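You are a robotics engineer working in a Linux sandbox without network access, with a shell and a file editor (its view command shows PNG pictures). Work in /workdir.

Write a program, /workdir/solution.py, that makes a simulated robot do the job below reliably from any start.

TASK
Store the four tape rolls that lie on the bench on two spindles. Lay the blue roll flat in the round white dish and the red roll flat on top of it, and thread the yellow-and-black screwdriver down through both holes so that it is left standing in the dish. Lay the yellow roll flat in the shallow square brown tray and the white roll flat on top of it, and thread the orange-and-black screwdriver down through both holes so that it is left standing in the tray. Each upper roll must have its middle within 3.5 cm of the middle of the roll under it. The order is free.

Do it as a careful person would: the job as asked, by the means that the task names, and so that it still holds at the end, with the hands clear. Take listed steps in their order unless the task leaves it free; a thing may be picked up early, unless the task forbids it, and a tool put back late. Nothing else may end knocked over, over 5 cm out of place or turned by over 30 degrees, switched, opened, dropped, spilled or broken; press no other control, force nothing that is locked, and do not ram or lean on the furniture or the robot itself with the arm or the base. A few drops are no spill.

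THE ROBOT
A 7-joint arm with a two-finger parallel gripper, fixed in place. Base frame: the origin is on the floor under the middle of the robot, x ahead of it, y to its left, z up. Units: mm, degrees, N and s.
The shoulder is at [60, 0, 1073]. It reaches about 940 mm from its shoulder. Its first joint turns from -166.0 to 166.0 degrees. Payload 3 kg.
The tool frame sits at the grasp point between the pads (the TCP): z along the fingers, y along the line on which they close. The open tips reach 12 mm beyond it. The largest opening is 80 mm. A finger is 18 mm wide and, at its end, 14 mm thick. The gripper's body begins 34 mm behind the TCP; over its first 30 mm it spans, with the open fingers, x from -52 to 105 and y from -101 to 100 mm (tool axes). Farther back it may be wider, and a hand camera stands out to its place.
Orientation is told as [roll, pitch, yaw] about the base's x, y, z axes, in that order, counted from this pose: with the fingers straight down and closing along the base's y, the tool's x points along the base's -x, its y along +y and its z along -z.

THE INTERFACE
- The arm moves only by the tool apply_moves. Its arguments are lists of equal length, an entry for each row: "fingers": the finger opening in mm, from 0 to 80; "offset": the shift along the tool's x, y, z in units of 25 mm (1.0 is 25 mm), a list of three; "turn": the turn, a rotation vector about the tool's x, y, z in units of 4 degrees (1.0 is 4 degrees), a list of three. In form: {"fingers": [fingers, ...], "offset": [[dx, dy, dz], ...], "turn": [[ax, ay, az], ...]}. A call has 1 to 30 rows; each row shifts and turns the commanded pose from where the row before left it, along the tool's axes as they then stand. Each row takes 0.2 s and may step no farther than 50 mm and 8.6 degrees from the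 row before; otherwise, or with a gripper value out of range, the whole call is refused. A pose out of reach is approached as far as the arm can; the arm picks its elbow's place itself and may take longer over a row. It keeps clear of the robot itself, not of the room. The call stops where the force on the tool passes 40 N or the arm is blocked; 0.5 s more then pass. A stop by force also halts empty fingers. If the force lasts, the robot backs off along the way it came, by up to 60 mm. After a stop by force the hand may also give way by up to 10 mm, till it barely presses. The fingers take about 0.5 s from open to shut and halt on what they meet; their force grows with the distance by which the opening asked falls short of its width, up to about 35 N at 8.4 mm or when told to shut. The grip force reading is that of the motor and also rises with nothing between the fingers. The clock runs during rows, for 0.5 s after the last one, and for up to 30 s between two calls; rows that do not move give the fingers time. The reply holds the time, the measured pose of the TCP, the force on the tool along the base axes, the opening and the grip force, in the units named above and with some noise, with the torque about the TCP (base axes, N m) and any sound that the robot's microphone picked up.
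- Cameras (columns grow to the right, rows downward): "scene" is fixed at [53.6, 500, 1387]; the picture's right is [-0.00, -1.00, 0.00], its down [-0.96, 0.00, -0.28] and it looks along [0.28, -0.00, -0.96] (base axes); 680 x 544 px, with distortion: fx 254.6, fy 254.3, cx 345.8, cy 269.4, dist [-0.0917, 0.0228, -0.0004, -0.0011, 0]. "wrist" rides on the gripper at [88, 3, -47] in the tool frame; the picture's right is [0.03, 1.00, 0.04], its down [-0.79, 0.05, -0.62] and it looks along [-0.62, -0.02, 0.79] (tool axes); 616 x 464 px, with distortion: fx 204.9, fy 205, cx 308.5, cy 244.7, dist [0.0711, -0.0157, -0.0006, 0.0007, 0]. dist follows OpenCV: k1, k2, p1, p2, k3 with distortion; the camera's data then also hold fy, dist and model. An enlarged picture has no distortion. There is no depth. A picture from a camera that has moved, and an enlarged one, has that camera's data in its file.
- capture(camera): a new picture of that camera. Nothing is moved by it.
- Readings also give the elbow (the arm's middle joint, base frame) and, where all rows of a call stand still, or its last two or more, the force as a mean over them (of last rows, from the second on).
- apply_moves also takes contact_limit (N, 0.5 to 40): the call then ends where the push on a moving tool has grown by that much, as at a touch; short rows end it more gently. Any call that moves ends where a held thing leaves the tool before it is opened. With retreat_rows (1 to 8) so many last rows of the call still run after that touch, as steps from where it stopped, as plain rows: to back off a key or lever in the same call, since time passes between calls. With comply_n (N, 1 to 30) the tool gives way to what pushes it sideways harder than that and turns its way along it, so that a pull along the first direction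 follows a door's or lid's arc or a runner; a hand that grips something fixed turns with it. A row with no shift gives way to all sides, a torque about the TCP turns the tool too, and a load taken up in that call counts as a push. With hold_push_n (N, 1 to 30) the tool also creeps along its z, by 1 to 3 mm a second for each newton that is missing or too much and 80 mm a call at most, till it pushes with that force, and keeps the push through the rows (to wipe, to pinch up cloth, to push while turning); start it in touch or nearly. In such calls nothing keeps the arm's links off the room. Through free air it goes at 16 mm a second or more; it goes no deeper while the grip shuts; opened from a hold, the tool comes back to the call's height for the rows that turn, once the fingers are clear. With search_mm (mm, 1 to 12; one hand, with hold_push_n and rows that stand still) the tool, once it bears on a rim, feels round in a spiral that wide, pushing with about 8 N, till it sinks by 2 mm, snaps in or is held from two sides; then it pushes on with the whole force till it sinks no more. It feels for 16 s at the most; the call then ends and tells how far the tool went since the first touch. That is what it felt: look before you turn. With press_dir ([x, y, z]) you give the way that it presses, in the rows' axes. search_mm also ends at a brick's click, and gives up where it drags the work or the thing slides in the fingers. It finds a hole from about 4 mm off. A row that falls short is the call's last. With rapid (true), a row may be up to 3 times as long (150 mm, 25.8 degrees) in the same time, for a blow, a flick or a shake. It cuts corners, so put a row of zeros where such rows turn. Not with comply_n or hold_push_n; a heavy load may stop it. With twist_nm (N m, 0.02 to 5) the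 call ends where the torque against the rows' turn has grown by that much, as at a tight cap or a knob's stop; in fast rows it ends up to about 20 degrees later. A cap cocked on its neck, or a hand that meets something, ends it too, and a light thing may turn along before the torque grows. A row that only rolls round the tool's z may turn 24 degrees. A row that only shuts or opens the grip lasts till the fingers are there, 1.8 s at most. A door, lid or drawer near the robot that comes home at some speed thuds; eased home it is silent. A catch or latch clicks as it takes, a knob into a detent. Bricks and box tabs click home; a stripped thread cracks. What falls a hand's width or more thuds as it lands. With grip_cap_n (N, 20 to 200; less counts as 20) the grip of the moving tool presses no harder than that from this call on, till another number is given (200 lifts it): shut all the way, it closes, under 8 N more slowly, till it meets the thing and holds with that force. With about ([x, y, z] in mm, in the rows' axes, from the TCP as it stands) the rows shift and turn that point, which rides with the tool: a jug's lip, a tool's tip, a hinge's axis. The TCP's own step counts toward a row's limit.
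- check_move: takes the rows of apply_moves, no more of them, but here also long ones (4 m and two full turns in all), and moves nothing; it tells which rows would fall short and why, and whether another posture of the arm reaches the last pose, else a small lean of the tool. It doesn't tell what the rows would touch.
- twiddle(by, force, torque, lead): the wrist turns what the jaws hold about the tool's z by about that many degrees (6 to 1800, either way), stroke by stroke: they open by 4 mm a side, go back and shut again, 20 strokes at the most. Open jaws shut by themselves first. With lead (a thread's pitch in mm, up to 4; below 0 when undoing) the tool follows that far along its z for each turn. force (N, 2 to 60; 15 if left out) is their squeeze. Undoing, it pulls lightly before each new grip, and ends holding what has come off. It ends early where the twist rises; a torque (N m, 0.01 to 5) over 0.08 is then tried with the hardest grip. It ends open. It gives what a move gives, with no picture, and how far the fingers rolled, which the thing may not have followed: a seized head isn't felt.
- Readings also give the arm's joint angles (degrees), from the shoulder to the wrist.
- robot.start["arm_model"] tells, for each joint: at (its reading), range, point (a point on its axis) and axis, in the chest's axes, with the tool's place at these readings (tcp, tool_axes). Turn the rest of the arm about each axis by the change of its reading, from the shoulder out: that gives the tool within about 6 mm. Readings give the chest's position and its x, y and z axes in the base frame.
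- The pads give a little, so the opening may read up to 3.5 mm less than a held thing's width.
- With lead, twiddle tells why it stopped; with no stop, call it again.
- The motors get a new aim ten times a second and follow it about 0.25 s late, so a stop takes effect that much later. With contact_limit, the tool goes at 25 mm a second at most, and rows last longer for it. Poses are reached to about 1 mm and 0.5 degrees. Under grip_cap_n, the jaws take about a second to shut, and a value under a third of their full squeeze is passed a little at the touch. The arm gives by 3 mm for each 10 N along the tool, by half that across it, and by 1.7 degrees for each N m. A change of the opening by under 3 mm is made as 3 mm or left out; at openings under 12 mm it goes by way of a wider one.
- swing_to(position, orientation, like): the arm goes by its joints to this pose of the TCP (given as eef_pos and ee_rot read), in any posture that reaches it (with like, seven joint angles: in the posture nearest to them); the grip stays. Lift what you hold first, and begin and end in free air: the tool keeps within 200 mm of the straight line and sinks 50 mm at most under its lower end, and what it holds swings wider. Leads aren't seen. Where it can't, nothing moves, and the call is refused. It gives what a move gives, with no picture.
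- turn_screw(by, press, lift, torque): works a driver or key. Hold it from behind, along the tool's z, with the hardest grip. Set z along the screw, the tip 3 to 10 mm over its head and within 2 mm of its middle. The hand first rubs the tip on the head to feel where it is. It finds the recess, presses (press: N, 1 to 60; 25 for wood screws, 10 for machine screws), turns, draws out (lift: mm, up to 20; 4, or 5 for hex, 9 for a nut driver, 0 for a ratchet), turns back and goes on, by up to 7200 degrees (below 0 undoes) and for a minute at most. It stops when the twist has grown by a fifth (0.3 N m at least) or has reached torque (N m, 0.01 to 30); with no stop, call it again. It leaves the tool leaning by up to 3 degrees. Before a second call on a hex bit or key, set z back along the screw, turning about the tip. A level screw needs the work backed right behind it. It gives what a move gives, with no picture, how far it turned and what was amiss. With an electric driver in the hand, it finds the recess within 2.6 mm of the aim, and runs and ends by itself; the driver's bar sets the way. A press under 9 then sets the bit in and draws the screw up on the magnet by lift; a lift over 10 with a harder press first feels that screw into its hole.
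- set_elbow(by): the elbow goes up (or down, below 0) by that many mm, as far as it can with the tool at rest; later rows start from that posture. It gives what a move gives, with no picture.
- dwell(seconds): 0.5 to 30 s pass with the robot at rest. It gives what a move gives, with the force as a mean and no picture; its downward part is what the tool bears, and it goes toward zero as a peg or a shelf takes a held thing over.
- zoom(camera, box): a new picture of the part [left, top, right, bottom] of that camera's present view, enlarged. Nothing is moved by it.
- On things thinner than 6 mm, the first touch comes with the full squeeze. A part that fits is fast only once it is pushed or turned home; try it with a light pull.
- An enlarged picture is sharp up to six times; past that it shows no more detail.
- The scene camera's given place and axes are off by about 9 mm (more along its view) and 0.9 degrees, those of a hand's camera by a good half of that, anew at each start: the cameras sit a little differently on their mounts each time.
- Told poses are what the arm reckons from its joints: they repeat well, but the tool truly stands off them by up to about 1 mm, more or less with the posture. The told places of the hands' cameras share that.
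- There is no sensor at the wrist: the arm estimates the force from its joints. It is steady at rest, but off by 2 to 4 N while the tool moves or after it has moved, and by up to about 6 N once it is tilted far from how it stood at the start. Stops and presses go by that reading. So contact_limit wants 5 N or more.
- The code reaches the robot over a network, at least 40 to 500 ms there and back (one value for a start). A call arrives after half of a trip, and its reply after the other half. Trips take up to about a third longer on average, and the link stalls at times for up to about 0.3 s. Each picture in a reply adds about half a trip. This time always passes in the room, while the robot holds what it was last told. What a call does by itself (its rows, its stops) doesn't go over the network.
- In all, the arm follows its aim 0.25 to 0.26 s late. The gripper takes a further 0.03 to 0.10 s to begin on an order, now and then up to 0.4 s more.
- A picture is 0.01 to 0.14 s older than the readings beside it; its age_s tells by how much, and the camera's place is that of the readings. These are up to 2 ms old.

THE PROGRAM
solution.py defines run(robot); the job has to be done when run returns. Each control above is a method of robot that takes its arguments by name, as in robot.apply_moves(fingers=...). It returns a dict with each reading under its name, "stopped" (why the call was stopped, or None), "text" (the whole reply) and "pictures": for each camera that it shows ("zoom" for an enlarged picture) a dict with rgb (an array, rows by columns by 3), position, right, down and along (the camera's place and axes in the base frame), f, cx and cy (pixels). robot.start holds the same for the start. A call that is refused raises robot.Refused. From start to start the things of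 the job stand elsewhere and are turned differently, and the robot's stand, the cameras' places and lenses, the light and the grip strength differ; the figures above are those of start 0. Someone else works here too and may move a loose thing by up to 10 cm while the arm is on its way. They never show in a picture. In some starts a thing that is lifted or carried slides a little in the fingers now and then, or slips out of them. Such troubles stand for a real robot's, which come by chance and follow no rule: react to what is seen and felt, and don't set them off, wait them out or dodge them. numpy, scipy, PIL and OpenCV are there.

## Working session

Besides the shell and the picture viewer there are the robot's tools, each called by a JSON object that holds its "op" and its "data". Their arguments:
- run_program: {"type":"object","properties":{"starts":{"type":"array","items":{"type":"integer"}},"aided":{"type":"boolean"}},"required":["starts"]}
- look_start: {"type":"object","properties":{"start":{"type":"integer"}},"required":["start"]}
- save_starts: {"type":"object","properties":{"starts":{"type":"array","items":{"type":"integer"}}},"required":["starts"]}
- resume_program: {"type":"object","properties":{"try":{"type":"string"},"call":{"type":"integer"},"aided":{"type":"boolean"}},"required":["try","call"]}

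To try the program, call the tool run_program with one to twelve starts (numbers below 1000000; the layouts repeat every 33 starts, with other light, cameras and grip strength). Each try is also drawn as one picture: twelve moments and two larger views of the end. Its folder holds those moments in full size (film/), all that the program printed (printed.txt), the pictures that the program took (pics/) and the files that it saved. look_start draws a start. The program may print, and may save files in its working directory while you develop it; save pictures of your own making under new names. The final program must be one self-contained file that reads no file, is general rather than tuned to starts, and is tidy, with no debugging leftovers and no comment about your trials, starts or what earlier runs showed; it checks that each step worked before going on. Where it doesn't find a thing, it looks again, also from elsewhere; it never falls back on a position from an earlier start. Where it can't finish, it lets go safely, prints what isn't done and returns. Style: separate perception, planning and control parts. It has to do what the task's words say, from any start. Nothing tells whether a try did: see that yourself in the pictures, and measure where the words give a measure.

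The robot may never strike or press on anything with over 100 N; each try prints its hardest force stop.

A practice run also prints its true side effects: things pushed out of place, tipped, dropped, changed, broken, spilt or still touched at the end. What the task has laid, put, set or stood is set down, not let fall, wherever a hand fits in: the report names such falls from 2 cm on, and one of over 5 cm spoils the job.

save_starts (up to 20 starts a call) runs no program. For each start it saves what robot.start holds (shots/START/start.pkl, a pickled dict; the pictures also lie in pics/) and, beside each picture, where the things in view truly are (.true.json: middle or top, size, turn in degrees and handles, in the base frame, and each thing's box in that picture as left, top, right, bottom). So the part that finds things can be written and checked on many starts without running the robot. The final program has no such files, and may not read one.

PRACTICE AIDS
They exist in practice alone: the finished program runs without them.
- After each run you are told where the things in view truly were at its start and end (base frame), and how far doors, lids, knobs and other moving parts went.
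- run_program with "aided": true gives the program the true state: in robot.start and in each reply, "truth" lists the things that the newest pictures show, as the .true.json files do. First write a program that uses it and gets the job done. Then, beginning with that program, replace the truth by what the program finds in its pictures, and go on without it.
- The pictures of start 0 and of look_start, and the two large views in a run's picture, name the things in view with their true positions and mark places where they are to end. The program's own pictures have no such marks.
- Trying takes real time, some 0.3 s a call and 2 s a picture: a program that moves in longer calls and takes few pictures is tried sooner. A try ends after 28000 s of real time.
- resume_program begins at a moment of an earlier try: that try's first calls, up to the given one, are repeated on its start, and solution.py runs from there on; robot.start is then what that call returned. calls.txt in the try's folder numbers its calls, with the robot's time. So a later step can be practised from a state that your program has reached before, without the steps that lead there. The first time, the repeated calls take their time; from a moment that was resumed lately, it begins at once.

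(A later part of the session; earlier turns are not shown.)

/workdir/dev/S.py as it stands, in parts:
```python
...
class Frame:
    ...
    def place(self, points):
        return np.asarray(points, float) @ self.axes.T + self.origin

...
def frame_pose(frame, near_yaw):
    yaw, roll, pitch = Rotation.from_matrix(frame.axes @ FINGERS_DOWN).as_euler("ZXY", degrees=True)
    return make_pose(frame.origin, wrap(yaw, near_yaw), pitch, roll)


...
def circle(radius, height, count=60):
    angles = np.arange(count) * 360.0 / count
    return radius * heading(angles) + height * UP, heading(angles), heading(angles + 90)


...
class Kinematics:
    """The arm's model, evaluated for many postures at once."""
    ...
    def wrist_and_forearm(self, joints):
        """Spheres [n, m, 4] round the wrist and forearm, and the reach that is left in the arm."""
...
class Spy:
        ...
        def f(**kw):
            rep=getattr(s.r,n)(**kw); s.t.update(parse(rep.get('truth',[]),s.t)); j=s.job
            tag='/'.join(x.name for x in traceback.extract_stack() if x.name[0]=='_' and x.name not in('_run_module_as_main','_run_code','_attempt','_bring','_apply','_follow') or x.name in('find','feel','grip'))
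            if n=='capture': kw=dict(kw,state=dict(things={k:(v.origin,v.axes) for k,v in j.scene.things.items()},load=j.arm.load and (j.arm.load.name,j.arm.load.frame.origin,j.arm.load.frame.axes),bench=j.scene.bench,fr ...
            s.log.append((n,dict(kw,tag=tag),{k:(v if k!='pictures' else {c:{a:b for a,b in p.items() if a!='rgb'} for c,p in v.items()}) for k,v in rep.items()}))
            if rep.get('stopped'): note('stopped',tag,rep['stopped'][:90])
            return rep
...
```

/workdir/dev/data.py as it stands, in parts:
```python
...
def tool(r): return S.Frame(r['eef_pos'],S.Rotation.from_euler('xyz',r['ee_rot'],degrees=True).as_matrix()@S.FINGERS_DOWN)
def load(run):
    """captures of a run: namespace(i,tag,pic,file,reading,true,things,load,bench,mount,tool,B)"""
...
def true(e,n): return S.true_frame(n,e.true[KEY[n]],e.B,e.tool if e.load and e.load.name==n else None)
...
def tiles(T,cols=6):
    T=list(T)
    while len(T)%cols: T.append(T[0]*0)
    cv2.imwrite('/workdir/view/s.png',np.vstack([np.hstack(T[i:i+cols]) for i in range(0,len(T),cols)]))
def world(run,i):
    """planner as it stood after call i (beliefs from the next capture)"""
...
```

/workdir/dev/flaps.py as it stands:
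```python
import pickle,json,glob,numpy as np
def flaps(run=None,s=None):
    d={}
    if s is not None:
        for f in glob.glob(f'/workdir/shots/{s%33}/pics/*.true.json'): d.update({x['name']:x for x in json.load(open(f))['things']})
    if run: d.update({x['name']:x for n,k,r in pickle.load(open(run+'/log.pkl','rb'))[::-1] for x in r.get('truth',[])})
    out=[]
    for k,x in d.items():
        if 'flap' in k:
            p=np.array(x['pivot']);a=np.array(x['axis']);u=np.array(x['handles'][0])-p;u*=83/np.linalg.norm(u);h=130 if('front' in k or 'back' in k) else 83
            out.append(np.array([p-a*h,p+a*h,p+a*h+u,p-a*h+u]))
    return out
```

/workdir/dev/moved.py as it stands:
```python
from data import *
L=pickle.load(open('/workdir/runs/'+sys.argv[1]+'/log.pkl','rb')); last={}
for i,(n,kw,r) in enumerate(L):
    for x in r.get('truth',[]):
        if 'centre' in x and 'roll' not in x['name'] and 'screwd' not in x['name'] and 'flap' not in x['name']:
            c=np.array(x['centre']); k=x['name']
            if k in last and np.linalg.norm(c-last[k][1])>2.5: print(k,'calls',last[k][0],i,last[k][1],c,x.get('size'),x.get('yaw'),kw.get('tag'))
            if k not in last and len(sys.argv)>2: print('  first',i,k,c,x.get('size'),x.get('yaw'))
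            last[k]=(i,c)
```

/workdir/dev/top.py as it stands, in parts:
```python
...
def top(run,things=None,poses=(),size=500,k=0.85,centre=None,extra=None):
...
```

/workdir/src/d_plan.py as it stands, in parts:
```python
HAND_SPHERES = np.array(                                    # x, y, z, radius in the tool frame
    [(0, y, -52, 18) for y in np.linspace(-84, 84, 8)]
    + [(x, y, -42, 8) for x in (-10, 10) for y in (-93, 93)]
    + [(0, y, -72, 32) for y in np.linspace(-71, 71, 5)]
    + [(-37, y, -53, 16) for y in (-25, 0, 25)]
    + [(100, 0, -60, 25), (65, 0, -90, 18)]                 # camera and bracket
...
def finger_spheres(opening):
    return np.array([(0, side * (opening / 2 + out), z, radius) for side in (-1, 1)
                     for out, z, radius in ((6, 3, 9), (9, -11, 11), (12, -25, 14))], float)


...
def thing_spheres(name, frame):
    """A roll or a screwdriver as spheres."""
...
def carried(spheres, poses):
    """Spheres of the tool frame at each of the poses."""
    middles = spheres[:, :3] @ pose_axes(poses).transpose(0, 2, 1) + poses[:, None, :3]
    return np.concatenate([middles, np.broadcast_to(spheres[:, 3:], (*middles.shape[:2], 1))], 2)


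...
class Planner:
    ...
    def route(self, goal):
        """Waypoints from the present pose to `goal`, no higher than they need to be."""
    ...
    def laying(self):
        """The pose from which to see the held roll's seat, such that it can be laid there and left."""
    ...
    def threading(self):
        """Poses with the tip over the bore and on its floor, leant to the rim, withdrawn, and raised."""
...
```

```bash
cd /workdir; dev/py dev/sm.py 024; cat dev/flapt.py; dev/py dev/flapt.py 024
```

```text
024_start41 calls 179 marks 18 dB 1.7 off [0, 0, 1, 2] tilt 87 70
     85 stopped _pick_up_roll/_tug/feel/_call stopped in row 12: the force on the tool changed by as much as was as
     92 stopped _pick_up_roll/_tug/feel/_call stopped in row 14: the force on the tool changed by as much as was as
     ERR 151:sy=6
     COST 54:lay blue roll=792, 79:grip white roll=1518, 79:draw out white roll=729, 86:grip white roll=607, 86:draw out white roll=784, 120:lay red roll=945, 120:travel=648, 137:thread yellow sd=799
024_start47 calls 184 marks 25 dB 1.4 off [1, 1, 0, 1] tilt 77 74
     ERR 88:white=44 89:white=44 91:white=44 93:white=44
     COST 78:grip white roll=921, 78:draw out white roll=581, 145:grip orange sd=inf
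024_start49 calls 159 marks 23 dB -0.5 off [0, 0, 3, 1] tilt 88 74
     ERR 131:sy=6
     COST 54:lay blue roll=458, 102:lay red roll=526
024_start55 calls 163 marks 27 dB 0.9 off [0, 1, 1, 1] tilt 97 69
     NONE 112:sy
024_start63 calls 183 marks 25 dB 1.6 off [1, 1, 1, 0] tilt 81 74
     122 SLIP the yellow screwdriver has slid in the fingers
     ERR 62:blue=133 110:red=248 139:red=46 141:red=46 143:red=61
024_start73 calls 173 marks 26 dB 1.7 off [1, 3, 1, 3] tilt 80 74
     59 stopped _lay/_set_down/feel/_call stopped in row 6: the force on the tool changed by as much as was asked; 
     142 stopped _pick_up_driver/_fetch/_set_down/feel/_call stopped in row 6: the force on the tool changed by as 
     COST 133:grip orange sd=inf
024_start74 calls 191 marks 21 dB 0.4 off [1, 1, 1, 3] tilt 83 73
     85 stopped _pick_up_roll/_tug/feel/_call stopped in row 13: the force on the tool changed by as much as was as
     132 stopped _pick_up_driver/_pick_up/feel/_call stopped in row 13: the held thing left the tool; the commanded
     133 SLIP the yellow screwdriver has slipped out of the fingers
     COST 54:lay blue roll=734, 54:travel=431, 79:grip white roll=897, 79:draw out white roll=411, 110:lay red roll=866, 110:travel=340, 146:thread yellow sd=760, 146:travel=373
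024_start107 calls 200 marks 19 dB -0.0 off [1, 1, 2, 0] tilt 90 75
     53 stopped _pick_up_roll/_pick_up/feel/_call stopped in row 10: the held thing left the tool; the commanded po
     54 SLIP the blue roll has slipped out of the fingers
     99 stopped _pick_up_roll/_tug/feel/_call stopped in row 11: the force on the tool changed by as much as was as
     169 stopped _thread/_call stopped in row 14: the held thing left the tool; the commanded pose is now the measu
     170 SLIP the orange screwdriver has slipped out of the fingers
     NONE 197:sy
     ERR 159:sy=11 160:sy=11
     COST 68:lay blue roll=491, 93:grip white roll=510, 93:draw out white roll=374, 127:lay red roll=787, 144:thread yellow sd=464, 144:travel=302, 147:thread yellow sd=377
from data import *
from flaps import flaps
for run in sorted(r for a in sys.argv[1:] for r in glob.glob('/workdir/runs/'+a+'*')):
    L=pickle.load(open(run+'/log.pkl','rb')); last={}
    P=S.cKDTree(np.vstack([q[0]+a*(q[1]-q[0])+b*(q[3]-q[0]) for q in flaps(run) for a in np.linspace(0,1,50) for b in np.linspace(0,1,16)])); o=[]
    for i,(n,kw,r) in enumerate(L):
        if 'eef_pos' in r:
            t=tool(r); g=P.query(t.place(S.HAND_SPHERES[:,:3]))[0]-S.HAND_SPHERES[:,3]
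            if g.min()<14: o.append('%d:%s:%.0f(%s)'%(i,kw['tag'].replace('/_call','')[-14:],g.min(),S.HAND_SPHERES[g.argmin(),:3].round().astype(int).tolist()))
        for x in r.get('truth',[]):
            if 'flap' in x['name']:
                v=[x[k] for k in x if k in('angle','at','turned','value','state')]
                if x['name'] in last and last[x['name']]!=v: o.append('MOVED %d %s %s'%(i,x['name'],v))
                last[x['name']]=v
    print(run[-11:],*o[:12])
24_start107 70:_lay:7([100, 0, -60]) 76:_lay/_set_down:12([10, 93, -42]) 104:eize/_approach:14([0, 71, -72]) 110:/_pick_up/feel:11([0, 71, -72]) 132:_lay/feel:12([0, -71, -72]) 133:_set_down/feel:12([0, -71, -72]) 134:n/_let_go/grip:13([0, -71, -72])
024_start41 58:_lay:3([0, 71, -72]) 59:_lay/feel:10([0, 71, -72]) 125:_lay/feel:2([0, -60, -52]) 126:_set_down/feel:0([0, -60, -52]) 127:n/_let_go/grip:0([0, -60, -52])
024_start47
024_start49
024_start55
024_start63
024_start73
024_start74 58:_lay:13([10, 93, -42])
```

View /workdir/runs/024_start74/film.png

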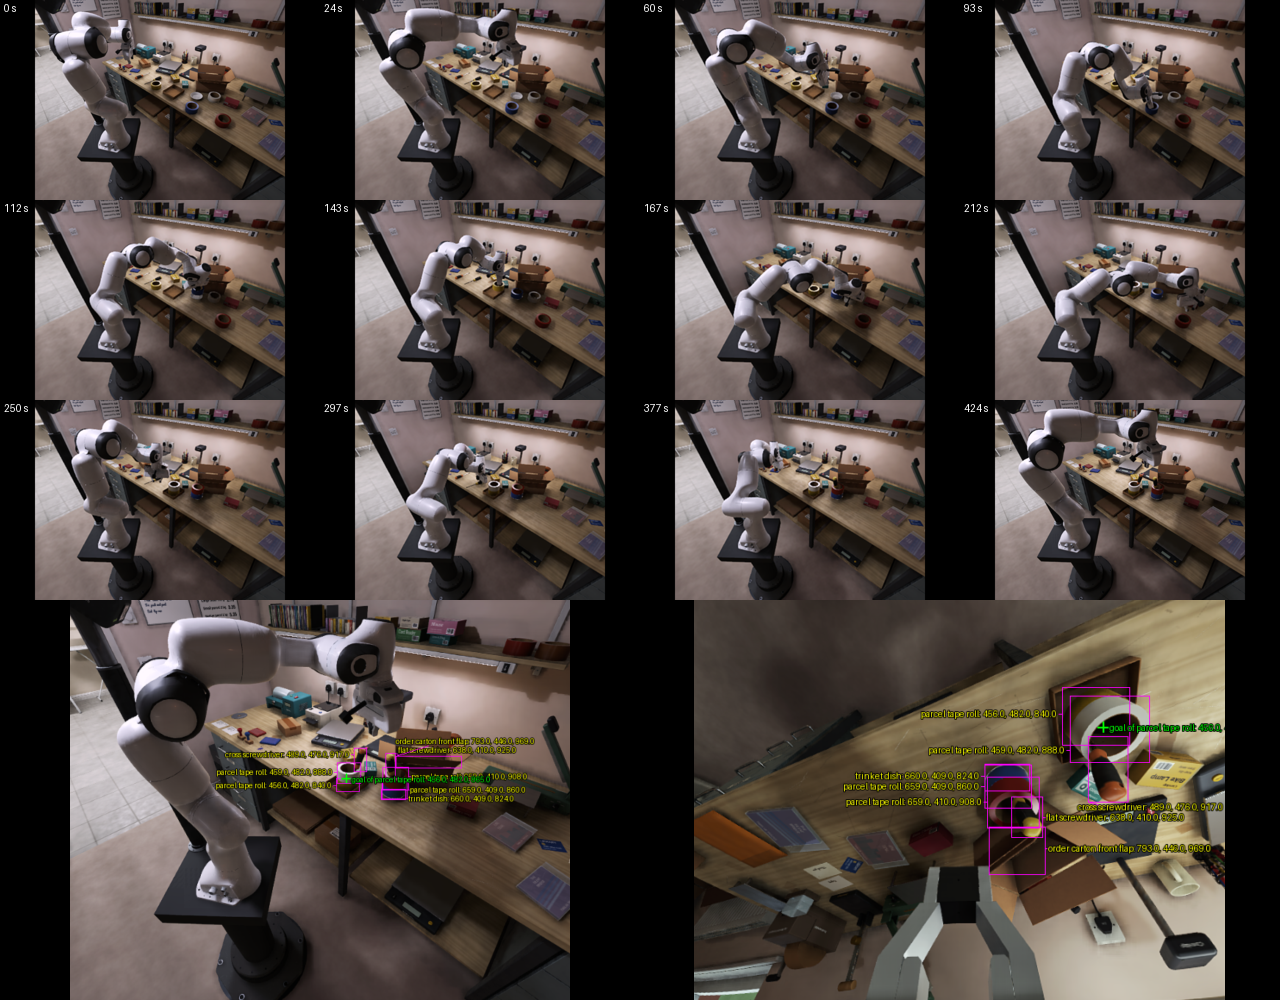

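```bash
cd /workdir && cat > dev/flapm.py <<'EOF'
from data import *
for run in sorted(r for a in sys.argv[1:] for r in glob.glob('/workdir/runs/'+a+'*')):
    L=pickle.load(open(run+'/log.pkl','rb')); last={}; o=[]
    for i,(n,kw,r) in enumerate(L):
        for x in r.get('truth',[]):
            if 'flap' in x['name']:
                v=x.get('joint',x)
                v=[y for k,y in x.items() if k in('value','position','q','now','turned_to')] or x
                if not last and len(sys.argv)<3 and 0: print(x)
                c=np.array(x['centre'])
                if x['name'] in last and np.abs(last[x['name']][1]-c).max()>0.25: o.append('MOVED %d..%d %s %s'%(last[x['name']][0],i,x['name'][13:],kw.get('tag')))
                last[x['name']]=(i,c)
    print(run[-11:],*o[:12],sep='\n   ')
EOF
dev/py dev/flapm.py 024 023_start40; dev/py - <<'EOF'
from data import *
L=pickle.load(open('/workdir/runs/024_start74/log.pkl','rb'))
print([x for r in L[20:24] for x in r[2].get('truth',[]) if 'flap' in x['name']][:1])
EOF
```

```text
023_start40
   MOVED 51..52 left flap _lay/_call
   MOVED 51..52 front flap _lay/_call
   MOVED 108..109 left flap _lay/_call
   MOVED 108..113 back flap _lay/_set_down/_call
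24_start107
024_start41
   MOVED 121..122 front flap _lay/_call
   MOVED 121..122 left flap _lay/_call
   MOVED 91..122 back flap _lay/_call
   MOVED 123..124 left flap _lay/_call
   MOVED 123..124 front flap _lay/_call
   MOVED 123..124 back flap _lay/_call
   MOVED 121..140 right flap _thread/_call
024_start47
024_start49
   MOVED 104..105 front flap _lay/_call
   MOVED 104..105 left flap _lay/_call
   MOVED 102..121 right flap _thread/_call
024_start55
024_start63
024_start73
024_start74
   MOVED 113..114 front flap _lay/_call
[{'name': 'order carton front flap', 'centre': [792.0, 442.0, 965.0], 'handles': [[788.0, 421.0, 985.0]], 'moves': 'turns', 'axis': [0.99, -0.17, 0.0], 'pivot': [797.0, 472.0, 938.0], 'now': 137.9, 'shut_open': [0.0, 170.0]}]
```

```bash
cd /workdir && cat dev/top.py dev/flaps.py dev/data.py dev/lg.py; for a in "024_start74 108 120" "024_start49 100 110" "024_start41 118 130"; do dev/py dev/lg.py $a; done; dev/py dev/moved.py 024_start49; dev/py dev/moved.py 024_start41
```

```text
from data import *
from flaps import flaps
def top(run,things=None,poses=(),size=500,k=0.85,centre=None,extra=None):
    E=load(run); e=E[0]; T=things or {n:true(e,n) for n in S.THINGS}
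    c=(centre if centre is not None else true(e,'white roll').origin)[:2]; im=np.full((size,size,3),60,np.uint8)
    u=lambda p:(int(size/2-(p[1]-c[1])*k),int(size/2-(p[0]-c[0])*k))
    tall=np.load(run+'/tall.npy')
    for p in tall: cv2.circle(im,u(p),1,(0,int(np.clip(p[2]-e.B,0,255)),0),-1)
    col={'blue':(255,80,0),'red':(0,0,255),'yellow':(0,255,255),'white':(255,255,255),'brown':(30,90,150),'orange':(0,128,255)}
    for n,f in T.items():
        for x in S.columns(n,f): cv2.circle(im,u(x),max(int(x[3]*k),1),col[n.split()[0]] if n!=S.DISH else (160,160,160),1 if n==S.DISH else 2)
    for q in flaps(run): cv2.polylines(im,[np.array([u(p) for p in q])],True,(200,120,255),1)
    L=pickle.load(open(run+'/log.pkl','rb'))
    for x in L[0][2].get('truth',[]):
        if 'size' in x and 'centre' in x and x['name'] not in('parcel tape roll','trinket dish') and 'screwd' not in x['name'] and 'flap' not in x['name']:
            f=S.Frame(x['centre'],S.turn([0,0,x.get('yaw',0)])); s=np.array(x['size'])/2
            if max(s[:2])<200:
                cv2.polylines(im,[np.array([u(f.place([a*s[0],b*s[1],0])) for a,b in((1,1),(1,-1),(-1,-1),(-1,1))])],True,(200,200,120),1); cv2.putText(im,'%d'%(2*s[2]),u(f.origin),0,.4,(200,200,120))
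    fr=E[-1].front
    if fr: cv2.line(im,u(fr.place([0,-2000,0])),u(fr.place([0,2000,0])),(120,120,120))
    for pose,op in poses:
        for s in S.carried(np.vstack([S.HAND_SPHERES,S.finger_spheres(op)]),pose[None])[0]: cv2.circle(im,u(s),int(s[3]*k),(255,200,200),1)
    cv2.putText(im,run[-11:],(3,15),0,.5,(255,255,255))
    return im
import pickle,json,glob,numpy as np
def flaps(run=None,s=None):
    d={}
    if s is not None:
        for f in glob.glob(f'/workdir/shots/{s%33}/pics/*.true.json'): d.update({x['name']:x for x in json.load(open(f))['things']})
    if run: d.update({x['name']:x for n,k,r in pickle.load(open(run+'/log.pkl','rb'))[::-1] for x in r.get('truth',[])})
    out=[]
    for k,x in d.items():
        if 'flap' in k:
            p=np.array(x['pivot']);a=np.array(x['axis']);u=np.array(x['handles'][0])-p;u*=83/np.linalg.norm(u);h=130 if('front' in k or 'back' in k) else 83
            out.append(np.array([p-a*h,p+a*h,p+a*h+u,p-a*h+u]))
    return out
import sys,glob,pickle,types; sys.path.insert(0,'/workdir/dev')
import cv2,numpy as np,S
KEY=S.KEY
def tool(r): return S.Frame(r['eef_pos'],S.Rotation.from_euler('xyz',r['ee_rot'],degrees=True).as_matrix()@S.FINGERS_DOWN)
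def load(run):
    """captures of a run: namespace(i,tag,pic,file,reading,true,things,load,bench,mount,tool,B)"""
    L=pickle.load(open(run+'/log.pkl','rb')); t0=S.parse(L[0][2].get('truth',[])); B=t0['dish']['foot_top_z'][0] if t0 else None
    files=[f for f in sorted(glob.glob(run+'/pics/*.png')) if '/000_' not in f]; out=[]
    for i,(n,kw,rep) in enumerate(L):
        if 'eef_pos' in rep: last=rep
        if n=='capture' and len(out)<len(files):
            st=kw['state']
            out.append(types.SimpleNamespace(run=run,i=i,tag=kw['tag'].replace('_run_module_as_main/_run_code/',''),pic=list(rep['pictures'].values())[0],file=files[len(out)],reading=last,true=kw['true'],B=B,
              things={k:S.Frame(*v) for k,v in st['things'].items()},load=st['load'] and S.Load(st['load'][0],S.Frame(*st['load'][1:])),bench=st['bench'],front=st.get('front') and S.Frame(*st['front']),mount=S.Frame(*st['mount']),tool=tool(last)))
    for e in out: e.final_mount=out[-1].mount; e.final_bench=out[-1].bench
    return out
def shot(e):
    pic=dict(e.pic,rgb=cv2.imread(e.file)[...,::-1].copy())
    a=S.Arm(types.SimpleNamespace(start=e.reading,capture=lambda camera:{'pictures':{'wrist':pic}})); return a.shot()
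def view(e): return S.View(shot(e),e.final_mount)
def true(e,n): return S.true_frame(n,e.true[KEY[n]],e.B,e.tool if e.load and e.load.name==n else None)
def at(run,i): return [e for e in load(run) if e.i==i][0]
def tile(n,f,v,txt='',size=290):
    lk=S.looks(n,f.local(v.camera.origin)); o,st,seen=S.trace_edges(lk,f,v,6.); r=S.rate(n,f,v)
    P=v.project(f.place(lk.edges)); Q=P[seen] if seen.sum()>5 else P; Q=np.vstack([Q]+[v.project(f.place(sp)) for _,sp in lk.patches]).clip(0,620); c=(Q.min(0)+Q.max(0))/2; k=size/(np.ptp(Q,axis=0).max()*1.35+8)
    im=cv2.warpAffine(v.rgb*(.6+.4*v.clear[...,None]),np.c_[np.eye(2)*k,size/2-c*k],(size,size),flags=cv2.INTER_CUBIC).clip(0,255)[...,::-1].astype(np.uint8).copy()
    u=lambda p:tuple(map(int,np.clip(np.rint((p-c)*k+size/2),-999,999)))
    for p,a,s in zip(P,st/(1+(o/2.2)**4),seen): cv2.circle(im,u(p),1 if s else 0,(int(255*(1-a)),int(255*a),int(255*(1-a))),-1)
    for _,sp in lk.patches:
        for p in v.project(f.place(sp)): cv2.circle(im,u(p),0,(255,255,255),-1)
    cv2.putText(im,'%.2f e%.2f p%s s%.2f'%(r.score,S.rate.last[0],np.round(S.rate.last[1],2),r.seen),(2,14),0,.45,(255,255,255)); cv2.putText(im,txt,(2,size-5),0,.45,(255,255,255))
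    return im
def tiles(T,cols=6):
    T=list(T)
    while len(T)%cols: T.append(T[0]*0)
    cv2.imwrite('/workdir/view/s.png',np.vstack([np.hstack(T[i:i+cols]) for i in range(0,len(T),cols)]))
def world(run,i):
    """planner as it stood after call i (beliefs from the next capture)"""
    L=pickle.load(open(run+'/log.pkl','rb')); st=L[0][2]; E=load(run); e=([e for e in E if e.i>i] or E[-1:])[0]
    r=[rep for n,kw,rep in L[:i+1] if 'eef_pos' in rep][-1]
    arm=S.Arm(types.SimpleNamespace(start=r)); k=S.Kinematics(st); arm.pose[3]=S.wrap(arm.pose[3],k.azimuth(arm.pose)+45)
    sc=S.Scene(st['pictures']['scene']['position'],e.bench); sc.things=dict(e.things); sc.mount=e.mount; sc.front=e.front; sc.tall=S.cKDTree(np.load(run+'/tall.npy'))
    sc.berths={k:[true(E[0],n) for n in k if KEY[n] in E[0].true] for k in(S.ROLLS,S.DRIVERS)}
    if e.load and 2<r['width']<36 and r['grasp_force']>5: arm.load=e.load
    S.OUT=sys.stdout
    return S.Planner(k,sc,arm),e
import pickle,sys; sys.path.insert(0,'/workdir/dev')
import S,numpy as np
L=pickle.load(open('/workdir/runs/'+sys.argv[1]+'/log.pkl','rb')); t={}
for i,(n,kw,r) in enumerate(L):
    new=S.parse(r.get('truth',[]),t); t.update(new)
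    if int(sys.argv[2])<=i<=int(sys.argv[3]):
        print(i,n[:5],kw.get('tag','')[-22:],len(kw.get('offset',[])) or '',r.get('time',''),np.round(r.get('eef_pos',[])),np.round(r.get('ee_rot',[])),r.get('width',''),r.get('grasp_force',''),(r.get('stopped') or '')[11:45],*[(*map(int,x['centre']),int(x['yaw']),x.get('tilt')) if k in new else '-' for k in sys.argv[4:] for x in [t[k]]],[l for l in r['text'].split('\n') if 'sound' in l or 'heard' in l] or '')
108 apply k_up/_seize/grip/_call 3 218.7 [843. 123. 845.] [  0.  24. 105.] 17.2 24.6  
109 apply ll/_pick_up/feel/_call 17 222.8 [838. 141. 924.] [ -0.  24. 105.] 17.2 24.9  
110 captu _lay   [] []    
111 apply _lay/_call 30 230.7 [600. 331. 961.] [  0.  24. -83.] 17.2 24.9  
112 apply _lay/_call 4 232.2 [644. 371. 963.] [  1.  24. -90.] 17.2 24.7  
113 captu _lay   [] []    
114 apply _lay/_call 3 234.5 [618. 407. 960.] [  0.  24. -90.] 17.2 25.2  
115 apply _lay/feel/_call 7 236.6 [618. 407. 926.] [ -0.  24. -90.] 17.2 25.3  
116 apply y/_set_down/feel/_call 6 238.6 [618. 408. 919.] [ -0.  24. -90.] 17.2 25.2  
117 apply own/_let_go/grip/_call 3 240.1 [617. 408. 920.] [ -0.  24. -90.] 28.1 0.0  
118 apply _lay/_set_down/_call 5 241.8 [ 617.  408. 1000.] [ -0.  24. -90.] 28.1 0.1  
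119 captu _lay/_set_down   [] []    
120 apply _seize/_approach/_call 30 249.8 [310. 394. 998.] [-0. 12. 82.] 45.1 0.1  
100 apply k_up/_seize/grip/_call 3 167.9 [716. 198. 853.] [-0. 12. 75.] 16.4 29.2  
101 apply ll/_pick_up/feel/_call 17 171.8 [718. 208. 932.] [-0. 12. 75.] 16.3 29.2  
102 captu _lay   [] []    
103 apply _lay/_call 21 177.6 [502. 454. 970.] [ -0.  12. 179.] 15.9 29.4  
104 captu _lay   [] []    
105 apply _lay/_call 3 179.3 [540. 431. 968.] [ -1.   8. 180.] 15.9 29.1  
106 apply _lay/feel/_call 7 181.3 [538. 431. 933.] [ -1.   8. 180.] 15.9 29.0  
107 apply y/_set_down/feel/_call 5 182.9 [539. 431. 927.] [ -0.   8. 179.] 15.9 28.8  
108 apply own/_let_go/grip/_call 3 184.2 [539. 431. 927.] [ -0.   8. 179.] 26.9 0.0  
109 apply _lay/_set_down/_call 5 185.8 [ 538.  431. 1007.] [ -0.   8. 179.] 26.9 0.0  
110 captu _lay/_set_down   [] []    
118 apply k_up/_seize/grip/_call 3 214.5 [845. 113. 857.] [  0.  24. -90.] 17.7 28.9  
119 apply ll/_pick_up/feel/_call 17 218.5 [844.  95. 934.] [ -0.  24. -90.] 17.7 28.8  
120 captu _lay   [] []    
121 apply _lay/_call 30 226.3 [633. 278. 973.] [  0.  24. 102.] 17.3 28.7  
122 apply _lay/_call 14 229.7 [620. 393. 975.] [   0.   24. -180.] 17.3 28.5  
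123 captu _lay   [] []    
124 apply _lay/_call 3 231.5 [657. 368. 972.] [ -0.  22. 180.] 17.3 29.1  
125 apply _lay/feel/_call 7 233.5 [657. 367. 939.] [ -0.  22. 180.] 17.3 28.9  
126 apply y/_set_down/feel/_call 6 235.3 [657. 367. 932.] [ -0.  22. 180.] 17.3 29.4  
127 apply own/_let_go/grip/_call 3 236.7 [658. 367. 931.] [ -0.  22. 180.] 28.2 0.0  
128 apply _lay/_set_down/_call 5 238.2 [ 658.  368. 1011.] [ -0.  22. 180.] 28.2 0.1  
129 captu _lay/_set_down   [] []    
130 apply _seize/_approach/_call 22 244.9 [294. 722. 937.] [  -0.    2. -144.] 45.2 0.0  
sleeved disc case calls 95 95 [1000.  228.  825.] [1026.   -3.  825.] [130.0, 187.0, 11.0] 9.0 _pick_up_roll/_pick_up/_seize/_approach/_call
sleeved disc case calls 95 96 [1026.   -3.  825.] [1000.  228.  825.] [130.0, 187.0, 11.0] -24.0 _pick_up_roll/_pick_up/_seize/_approach
sleeved disc case calls 96 96 [1000.  228.  825.] [1026.   -3.  825.] [130.0, 187.0, 11.0] 9.0 _pick_up_roll/_pick_up/_seize/_approach
sleeved disc case calls 96 97 [1026.   -3.  825.] [1000.  228.  825.] [130.0, 187.0, 11.0] -24.0 _pick_up_roll/_pick_up/_seize/_approach/_call
sleeved disc case calls 97 97 [1000.  228.  825.] [1026.   -3.  825.] [130.0, 187.0, 11.0] 9.0 _pick_up_roll/_pick_up/_seize/_approach/_call
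sleeved disc case calls 97 98 [1026.   -3.  825.] [1000.  228.  825.] [130.0, 187.0, 11.0] -24.0 _pick_up_roll/_pick_up/_seize/_approach
sleeved disc case calls 98 98 [1000.  228.  825.] [1026.   -3.  825.] [130.0, 187.0, 11.0] 9.0 _pick_up_roll/_pick_up/_seize/_approach
sleeved disc case calls 98 99 [1026.   -3.  825.] [1000.  228.  825.] [130.0, 187.0, 11.0] -24.0 _pick_up_roll/_pick_up/_seize/feel/_call
sleeved disc case calls 99 99 [1000.  228.  825.] [1026.   -3.  825.] [130.0, 187.0, 11.0] 9.0 _pick_up_roll/_pick_up/_seize/feel/_call
sleeved disc case calls 99 100 [1026.   -3.  825.] [1000.  228.  825.] [130.0, 187.0, 11.0] -24.0 _pick_up_roll/_pick_up/_seize/grip/_call
sleeved disc case calls 100 100 [1000.  228.  825.] [1026.   -3.  825.] [130.0, 187.0, 11.0] 9.0 _pick_up_roll/_pick_up/_seize/grip/_call
sleeved disc case calls 100 101 [1026.   -3.  825.] [1000.  228.  825.] [130.0, 187.0, 11.0] -24.0 _pick_up_roll/_pick_up/feel/_call
sleeved disc case calls 101 101 [1000.  228.  825.] [1026.   -3.  825.] [130.0, 187.0, 11.0] 9.0 _pick_up_roll/_pick_up/feel/_call
sleeved disc case calls 101 102 [1026.   -3.  825.] [1000.  228.  825.] [130.0, 187.0, 11.0] -24.0 _lay
sleeved disc case calls 102 102 [1000.  228.  825.] [1026.   -3.  825.] [130.0, 187.0, 11.0] 9.0 _lay
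order carton calls 104 105 [758. 606. 879.] [761. 607. 879.] [260.0, 170.0, 120.0] -23.0 _lay/_call
sleeved disc case calls 113 113 [1091.  188.  826.] [1096.  -65.  826.] [130.0, 187.0, 11.0] -59.0 _pick_up_roll/_pick_up/_seize/_approach/_call
sleeved disc case calls 113 114 [1096.  -65.  826.] [1091.  188.  826.] [130.0, 187.0, 11.0] -54.0 _pick_up_roll/_pick_up/_seize/_approach
sleeved disc case calls 114 114 [1091.  188.  826.] [1096.  -65.  826.] [130.0, 187.0, 11.0] -59.0 _pick_up_roll/_pick_up/_seize/_approach
sleeved disc case calls 114 115 [1096.  -65.  826.] [1091.  188.  826.] [130.0, 187.0, 11.0] -54.0 _pick_up_roll/_pick_up/_seize/_approach/_call
sleeved disc case calls 115 115 [1091.  188.  826.] [1096.  -65.  826.] [130.0, 187.0, 11.0] -59.0 _pick_up_roll/_pick_up/_seize/_approach/_call
sleeved disc case calls 115 116 [1096.  -65.  826.] [1091.  188.  826.] [130.0, 187.0, 11.0] -54.0 _pick_up_roll/_pick_up/_seize/_approach
sleeved disc case calls 116 116 [1091.  188.  826.] [1096.  -65.  826.] [130.0, 187.0, 11.0] -59.0 _pick_up_roll/_pick_up/_seize/_approach
sleeved disc case calls 116 117 [1096.  -65.  826.] [1091.  188.  826.] [130.0, 187.0, 11.0] -54.0 _pick_up_roll/_pick_up/_seize/feel/_call
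sleeved disc case calls 117 117 [1091.  188.  826.] [1096.  -65.  826.] [130.0, 187.0, 11.0] -59.0 _pick_up_roll/_pick_up/_seize/feel/_call
sleeved disc case calls 117 118 [1096.  -65.  826.] [1091.  188.  826.] [130.0, 187.0, 11.0] -54.0 _pick_up_roll/_pick_up/_seize/grip/_call
sleeved disc case calls 118 118 [1091.  188.  826.] [1096.  -65.  826.] [130.0, 187.0, 11.0] -59.0 _pick_up_roll/_pick_up/_seize/grip/_call
sleeved disc case calls 118 119 [1096.  -65.  826.] [1091.  188.  826.] [130.0, 187.0, 11.0] -54.0 _pick_up_roll/_pick_up/feel/_call
sleeved disc case calls 119 119 [1091.  188.  826.] [1096.  -65.  826.] [130.0, 187.0, 11.0] -59.0 _pick_up_roll/_pick_up/feel/_call
sleeved disc case calls 119 120 [1096.  -65.  826.] [1091.  188.  826.] [130.0, 187.0, 11.0] -54.0 _lay
sleeved disc case calls 120 120 [1091.  188.  826.] [1096.  -65.  826.] [130.0, 187.0, 11.0] -59.0 _lay
order carton calls 121 122 [812. 556. 881.] [818. 555. 881.] [260.0, 170.0, 120.0] -7.0 _lay/_call
order carton calls 123 124 [818. 555. 881.] [838. 547. 881.] [260.0, 170.0, 120.0] 0.0 _lay/_call
ink pad calls 153 153 [ -5. 929. 827.] [-119. 1054.  827.] [110.0, 75.0, 12.0] -42.0 _pick_up_driver/_pick_up/_seize/_approach/_call
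ink pad calls 153 154 [-119. 1054.  827.] [ -5. 929. 827.] [110.0, 75.0, 12.0] -18.0 _pick_up_driver/_pick_up/_seize/_approach
ink pad calls 154 154 [ -5. 929. 827.] [-119. 1054.  827.] [110.0, 75.0, 12.0] -42.0 _pick_up_driver/_pick_up/_seize/_approach
ink pad calls 154 155 [-119. 1054.  827.] [ -5. 929. 827.] [110.0, 75.0, 12.0] -18.0 _pick_up_driver/_pick_up/_seize/_approach/_call
ink pad calls 155 155 [ -5. 929. 827.] [-119. 1054.  827.] [110.0, 75.0, 12.0] -42.0 _pick_up_driver/_pick_up/_seize/_approach/_call
ink pad calls 155 156 [-119. 1054.  827.] [ -5. 929. 827.] [110.0, 75.0, 12.0] -18.0 _pick_up_driver/_pick_up/_seize/_approach
ink pad calls 156 156 [ -5. 929. 827.] [-119. 1054.  827.] [110.0, 75.0, 12.0] -42.0 _pick_up_driver/_pick_up/_seize/_approach
ink pad calls 156 157 [-119. 1054.  827.] [ -5. 929. 827.] [110.0, 75.0, 12.0] -18.0 _pick_up_driver/_pick_up/_seize/feel/_call
ink pad calls 157 157 [ -5. 929. 827.] [-119. 1054.  827.] [110.0, 75.0, 12.0] -42.0 _pick_up_driver/_pick_up/_seize/feel/_call
ink pad calls 157 158 [-119. 1054.  827.] [ -5. 929. 827.] [110.0, 75.0, 12.0] -18.0 _pick_up_driver/_pick_up/_seize/grip/_call
ink pad calls 158 158 [ -5. 929. 827.] [-119. 1054.  827.] [110.0, 75.0, 12.0] -42.0 _pick_up_driver/_pick_up/_seize/grip/_call
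ink pad calls 158 159 [-119. 1054.  827.] [ -5. 929. 827.] [110.0, 75.0, 12.0] -18.0 _pick_up_driver/_pick_up/feel/_call
ink pad calls 159 159 [ -5. 929. 827.] [-119. 1054.  827.] [110.0, 75.0, 12.0] -42.0 _pick_up_driver/_pick_up/feel/_call
ink pad calls 159 160 [-119. 1054.  827.] [ -5. 929. 827.] [110.0, 75.0, 12.0] -18.0 _thread
ink pad calls 160 160 [ -5. 929. 827.] [-119. 1054.  827.] [110.0, 75.0, 12.0] -42.0 _thread
```

```bash
cd /workdir && cat > /tmp/t.py <<'EOF'
from top import *
ims=[]
for run,calls in (('024_start74',(112,114)),('024_start49',(103,105)),('024_start41',(122,124))):
    run='/workdir/runs/'+run; L=pickle.load(open(run+'/log.pkl','rb')); E=load(run)
    P=S.cKDTree(np.vstack([q[0]+a*(q[1]-q[0])+b*(q[3]-q[0]) for q in flaps(run) for a in np.linspace(0,1,50) for b in np.linspace(0,1,16)]))
    k=S.Kinematics(L[0][2]); T=S.cKDTree(np.load(run+'/tall.npy'))
    for c in calls:
        t=tool(L[c][2]); pose=S.frame_pose(t,0)
        ims.append(top(run,poses=[(pose,17)],centre=true(E[0],S.DISH).origin,size=560,k=1.2))
        g=P.query(t.place(S.HAND_SPHERES[:,:3]))[0]-S.HAND_SPHERES[:,3]; g2=T.query(t.place(S.HAND_SPHERES[:,:3]))[0]-S.HAND_SPHERES[:,3]
        lk=k.wrist_and_forearm(np.array([L[c][2]['joint angles']]))[0][0]
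        print(run[-7:],c,pose.round(),g.min().round(),S.HAND_SPHERES[g.argmin()],'map',g2.min().round(),S.HAND_SPHERES[g2.argmin()],'links',(P.query(lk[:,:3])[0]-lk[:,3]).min().round())
tiles([ims[i] for i in (0,2,4,1,3,5)],3)
EOF
dev/py /tmp/t.py
```

```text
start74 112 [644. 371. 963. -90.   1.  24.] 42.0 [100.   0. -60.  25.] map 29.0 [100.   0. -60.  25.] links 171.0
start74 114 [618. 407. 960. -90.   0.  24.] 18.0 [ 10.  93. -42.   8.] map 8.0 [ 10.  93. -42.   8.] links 170.0
start49 103 [502. 454. 970. 179.  -0.  13.] 64.0 [100.   0. -60.  25.] map 57.0 [100.   0. -60.  25.] links 221.0
start49 105 [540. 431. 968. 180.  -1.   8.] 43.0 [ 10. -93. -42.   8.] map 40.0 [ 10. -93. -42.   8.] links 210.0
start41 122 [620. 393. 975. 180.   0.  24.] 20.0 [ 10. -93. -42.   8.] map 31.0 [ 10. -93. -42.   8.] links 194.0
start41 124 [ 657.  368.  972. -180.   -0.   22.] 27.0 [  0. -60. -52.  18.] map 13.0 [ 10. -93. -42.   8.] links 179.0
```

View /workdir/view/s.png

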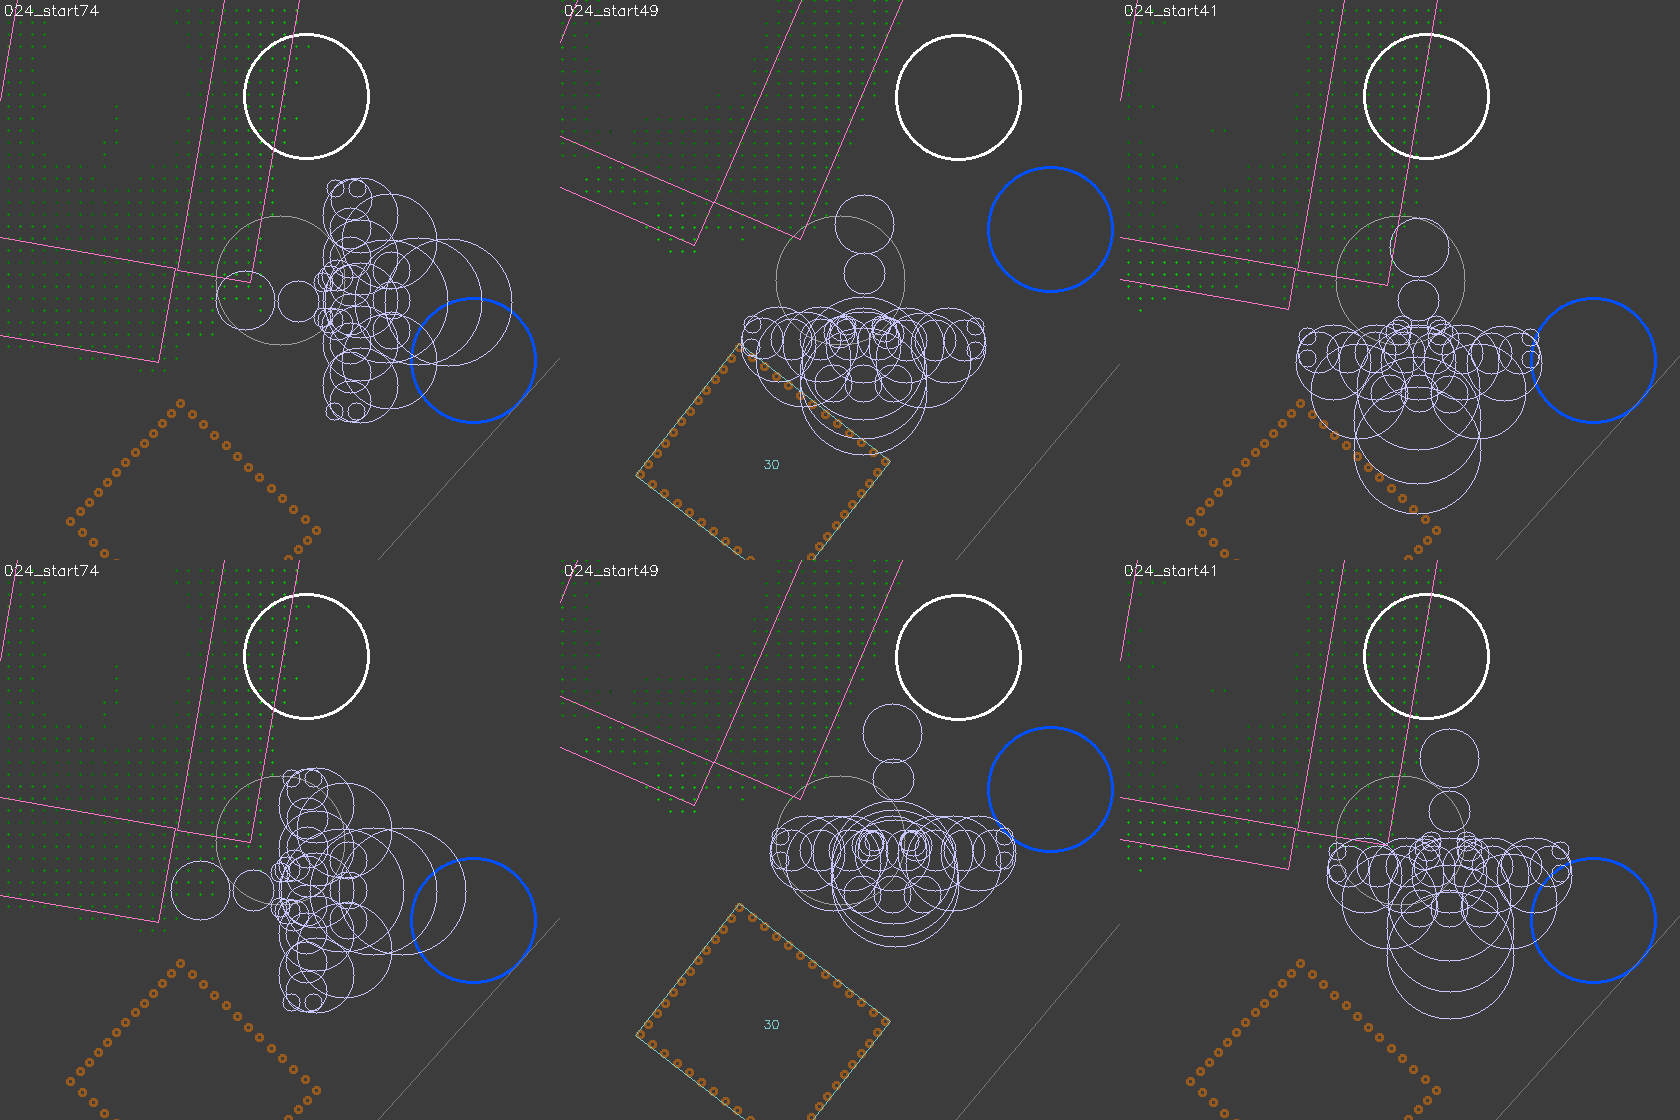

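```bash
cd /workdir; cat > dev/t_lay.py <<'EOF'
from top import *
import io
def truth_tree(run):
    Q=flaps(run); pts=[q[0]+a*(q[1]-q[0])+b*(q[3]-q[0]) for q in Q for a in np.linspace(0,1,90) for b in np.linspace(0,1,30)]
    pts+=[q[0]+a*(q[1]-q[0])-b*S.UP for q in Q for a in np.linspace(0,1,70) for b in np.linspace(0,120,30)]
    return S.cKDTree(pts)
def dense(name,f):
    if name in S.DRIVERS: return S.thing_spheres(name,f)
    p=f.place(np.vstack([S.circle(r,h,60)[0] for r in(38,52) for h in(0,24,48)])); return np.c_[p,np.zeros(len(p))]
def gaps(P,poses,op,load,nl):
    o=[]
    for k,(a,b) in enumerate(zip(poses,poses[1:])):
        ps=np.linspace(a,b,12); g=lambda sp:(lambda c:(P.query(c[...,:3])[0]-c[...,3]).min())(S.carried(sp,ps))
        o.append('%.0f/%s'%(g(np.vstack([S.HAND_SPHERES,S.finger_spheres(op)])),'%.0f'%g(dense(*load)) if k<nl else '-'))
    return o
if __name__=='__main__':
  for run in sys.argv[1:]:
    run='/workdir/runs/'+run; P=truth_tree(run); L=pickle.load(open(run+'/log.pkl','rb')); done=set()
    for e in load(run)[::-1]:
        if e.load and e.load.name in('blue roll','red roll','yellow screwdriver') and 'pick_up' in L[e.i-1][1]['tag'] and e.load.name not in done:
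            n=e.load.name; done.add(n); p,_=world(run,e.i-1); S.OUT=io.StringIO(); got=[]
            b=p._best; p._best=lambda *a,**k:(got.append(b(*a,**k)),got[-1])[1]
            try: p.laying() if n in S.ROLLS else p.threading()
            except S.OutOfReach: print(run[-11:],n,'NONE'); continue
            ps=got[0]; c=S.OUT.getvalue().split('cost')[1].split('ok')[0]
            r=p.route(ps[0])
            print(run[-11:],n[:8],c,ps[2][3:].round(),[(q-ps[2])[:3].round().astype(int).tolist() for q in ps[:2]],'true',gaps(P,ps,27 if n in S.ROLLS else 62,p.arm.load,2),'map',gaps(p.scene.tall,ps,27 if n in S.ROLLS else 62,p.arm.load,2),'route',gaps(P,[p.arm.pose,*r],20,p.arm.load,9)[-2:])
EOF
R="024_start41 024_start74 024_start107 024_start49 024_start73 023_start40 023_start35 024_start63"; echo $R > /tmp/R; dev/py dev/t_lay.py $R | tr -d "',"; grep -h "again" runs/024_start74/dev.txt | sed -n 1,40p | grep -E "^(5[5-9]|6[0-4]|11[0-9]) "
```

```text
024_start41 yellow s  799  [190. -11.  90.] [[-4 22 147] [-4 22 3]] true [24/0 22/1 23/- 60/-] map [18/-4 17/-1 18/- 55/-] route [119/5 119/5]
024_start41 red roll  949  [180.   0.  24.] [[-36 26 45] [0 0 45]] true [15/1 0/0 0/-] map [11/1 -1/0 -1/-] route [32/14 19/1]
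024_start41 blue rol  823  [-90.   0.  24.] [[27 -36 46] [0 0 46]] true [3/19 1/19 0/-] map [-1/4 -1/2 -4/-] route [30/25 25/25]
024_start74 yellow s  760  [-80.  12.  90.] [[22 4 147] [23 4 3]] true [7/10 7/12 15/- 60/-] map [3/1 3/2 8/- 49/-] route [165/146 116/22]
024_start74 red roll  874  [-90.   0.  24.] [[26 -37 45] [0 0 45]] true [19/1 16/1 16/-] map [8/2 3/1 3/-] route [65/48 41/15]
024_start74 blue rol  841  [-70.   0.  24.] [[19 -13 74] [0 0 46]] true [5/14 5/28 -2/-] map [1/3 -4/8 -4/-] route [9/14 9/14]
24_start107 yellow s  464  [-90.  12.  90.] [[23 0 147] [24 0 3]] true [19/18 19/19 23/- 65/-] map [14/11 14/14 15/- 58/-] route [155/95 116/30]
24_start107 red roll  830  [200.   0.  24.] [[-43 12 45] [0 0 45]] true [16/1 9/2 9/-] map [11/2 -3/2 -3/-] route [45/49 38/9]
24_start107 blue rol  521  [-70.   0.  24.] [[37 -25 46] [0 0 46]] true [7/31 19/31 12/-] map [8/7 9/7 2/-] route [9/41 7/41]
024_start49 yellow s  210  [170. -12.  90.] [[3 22 147] [4 22 3]] true [35/38 35/39 48/- 87/-] map [41/37 41/39 49/- 92/-] route [138/44 138/44]
024_start49 red roll  541  [180.  -0.  12.] [[-39 22 45] [0 0 45]] true [45/9 21/1 21/-] map [41/6 26/2 26/-] route [71/64 63/23]
024_start49 blue rol  471  [180.   0.  12.] [[-39 22 46] [0 0 46]] true [21/33 17/33 17/-] map [18/24 19/24 19/-] route [34/34 28/35]
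024_start73 yellow s  164  [190. -12.  90.] [[-3 23 147] [-4 24 3]] true [63/62 63/64 67/- 107/-] map [59/56 59/58 61/- 102/-] route [145/73 145/73]
024_start73 red roll  179  [160.  -0.   0.] [[-31 33 45] [0 0 45]] true [33/35 27/35 28/-] map [30/25 23/25 23/-] route [83/95 46/55]
024_start73 blue rol  133  [50.  0. -8.] [[0 0 101] [0 0 46]] true [47/31 51/53 47/-] map [42/23 42/41 42/-] route [50/31 50/31]
023_start40 yellow s  212  [160. -12.  90.] [[7 22 147] [8 22 3]] true [32/34 32/35 48/- 81/-] map [39/36 39/37 53/- 86/-] route [144/40 144/40]
023_start40 red roll  600  [80.  0.  0.] [[0 0 100] [0 0 45]] true [45/1 15/1 15/-] map [36/3 16/3 16/-] route [93/42 71/22]
023_start40 blue rol  634  [20. -0. -0.] [[0 0 101] [0 0 46]] true [13/1 5/25 5/-] map [17/2 6/17 6/-] route [49/1 49/1]
023_start35 yellow s  237  [190. -11.  90.] [[-4 22 147] [-4 21 3]] true [51/62 51/64 63/- 100/-] map [31/39 31/40 41/- 78/-] route [139/72 139/72]
023_start35 red roll  472  [60.  0. -8.] [[0 0 100] [0 0 45]] true [41/24 38/32 38/-] map [23/3 17/21 17/-] route [125/95 75/25]
023_start35 blue rol  217  [60.  0. -8.] [[0 0 101] [0 0 46]] true [38/28 44/64 38/-] map [18/14 21/52 18/-] route [46/28 46/28]
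024_start63 yellow s  178  [-90.   8.  83.] [[17 -15 147] [16 -14 3]] true [54/93 55/94 60/- 85/-] map [43/84 43/84 47/- 71/-] route [133/105 133/105]
024_start63 red roll  57  [20.  0.  0.] [[0 0 100] [0 0 45]] true [63/57 62/66 62/-] map [57/50 56/60 56/-] route [75/57 83/57]
024_start63 blue rol  51  [70.  0.  0.] [[0 0 101] [0 0 46]] true [61/62 64/87 61/-] map [58/56 60/73 58/-] route [65/62 65/62]
57  again white dish 0.98 0.6 0.8 best 0.98 0.60
63  again blue roll 0.95 0.79 1.1 best 0.96 0.81
113  again blue roll 0.58 0.57 0.4 best 0.58 0.57
119  again red roll 0.65 0.79 1.3 best 0.67 0.79
```

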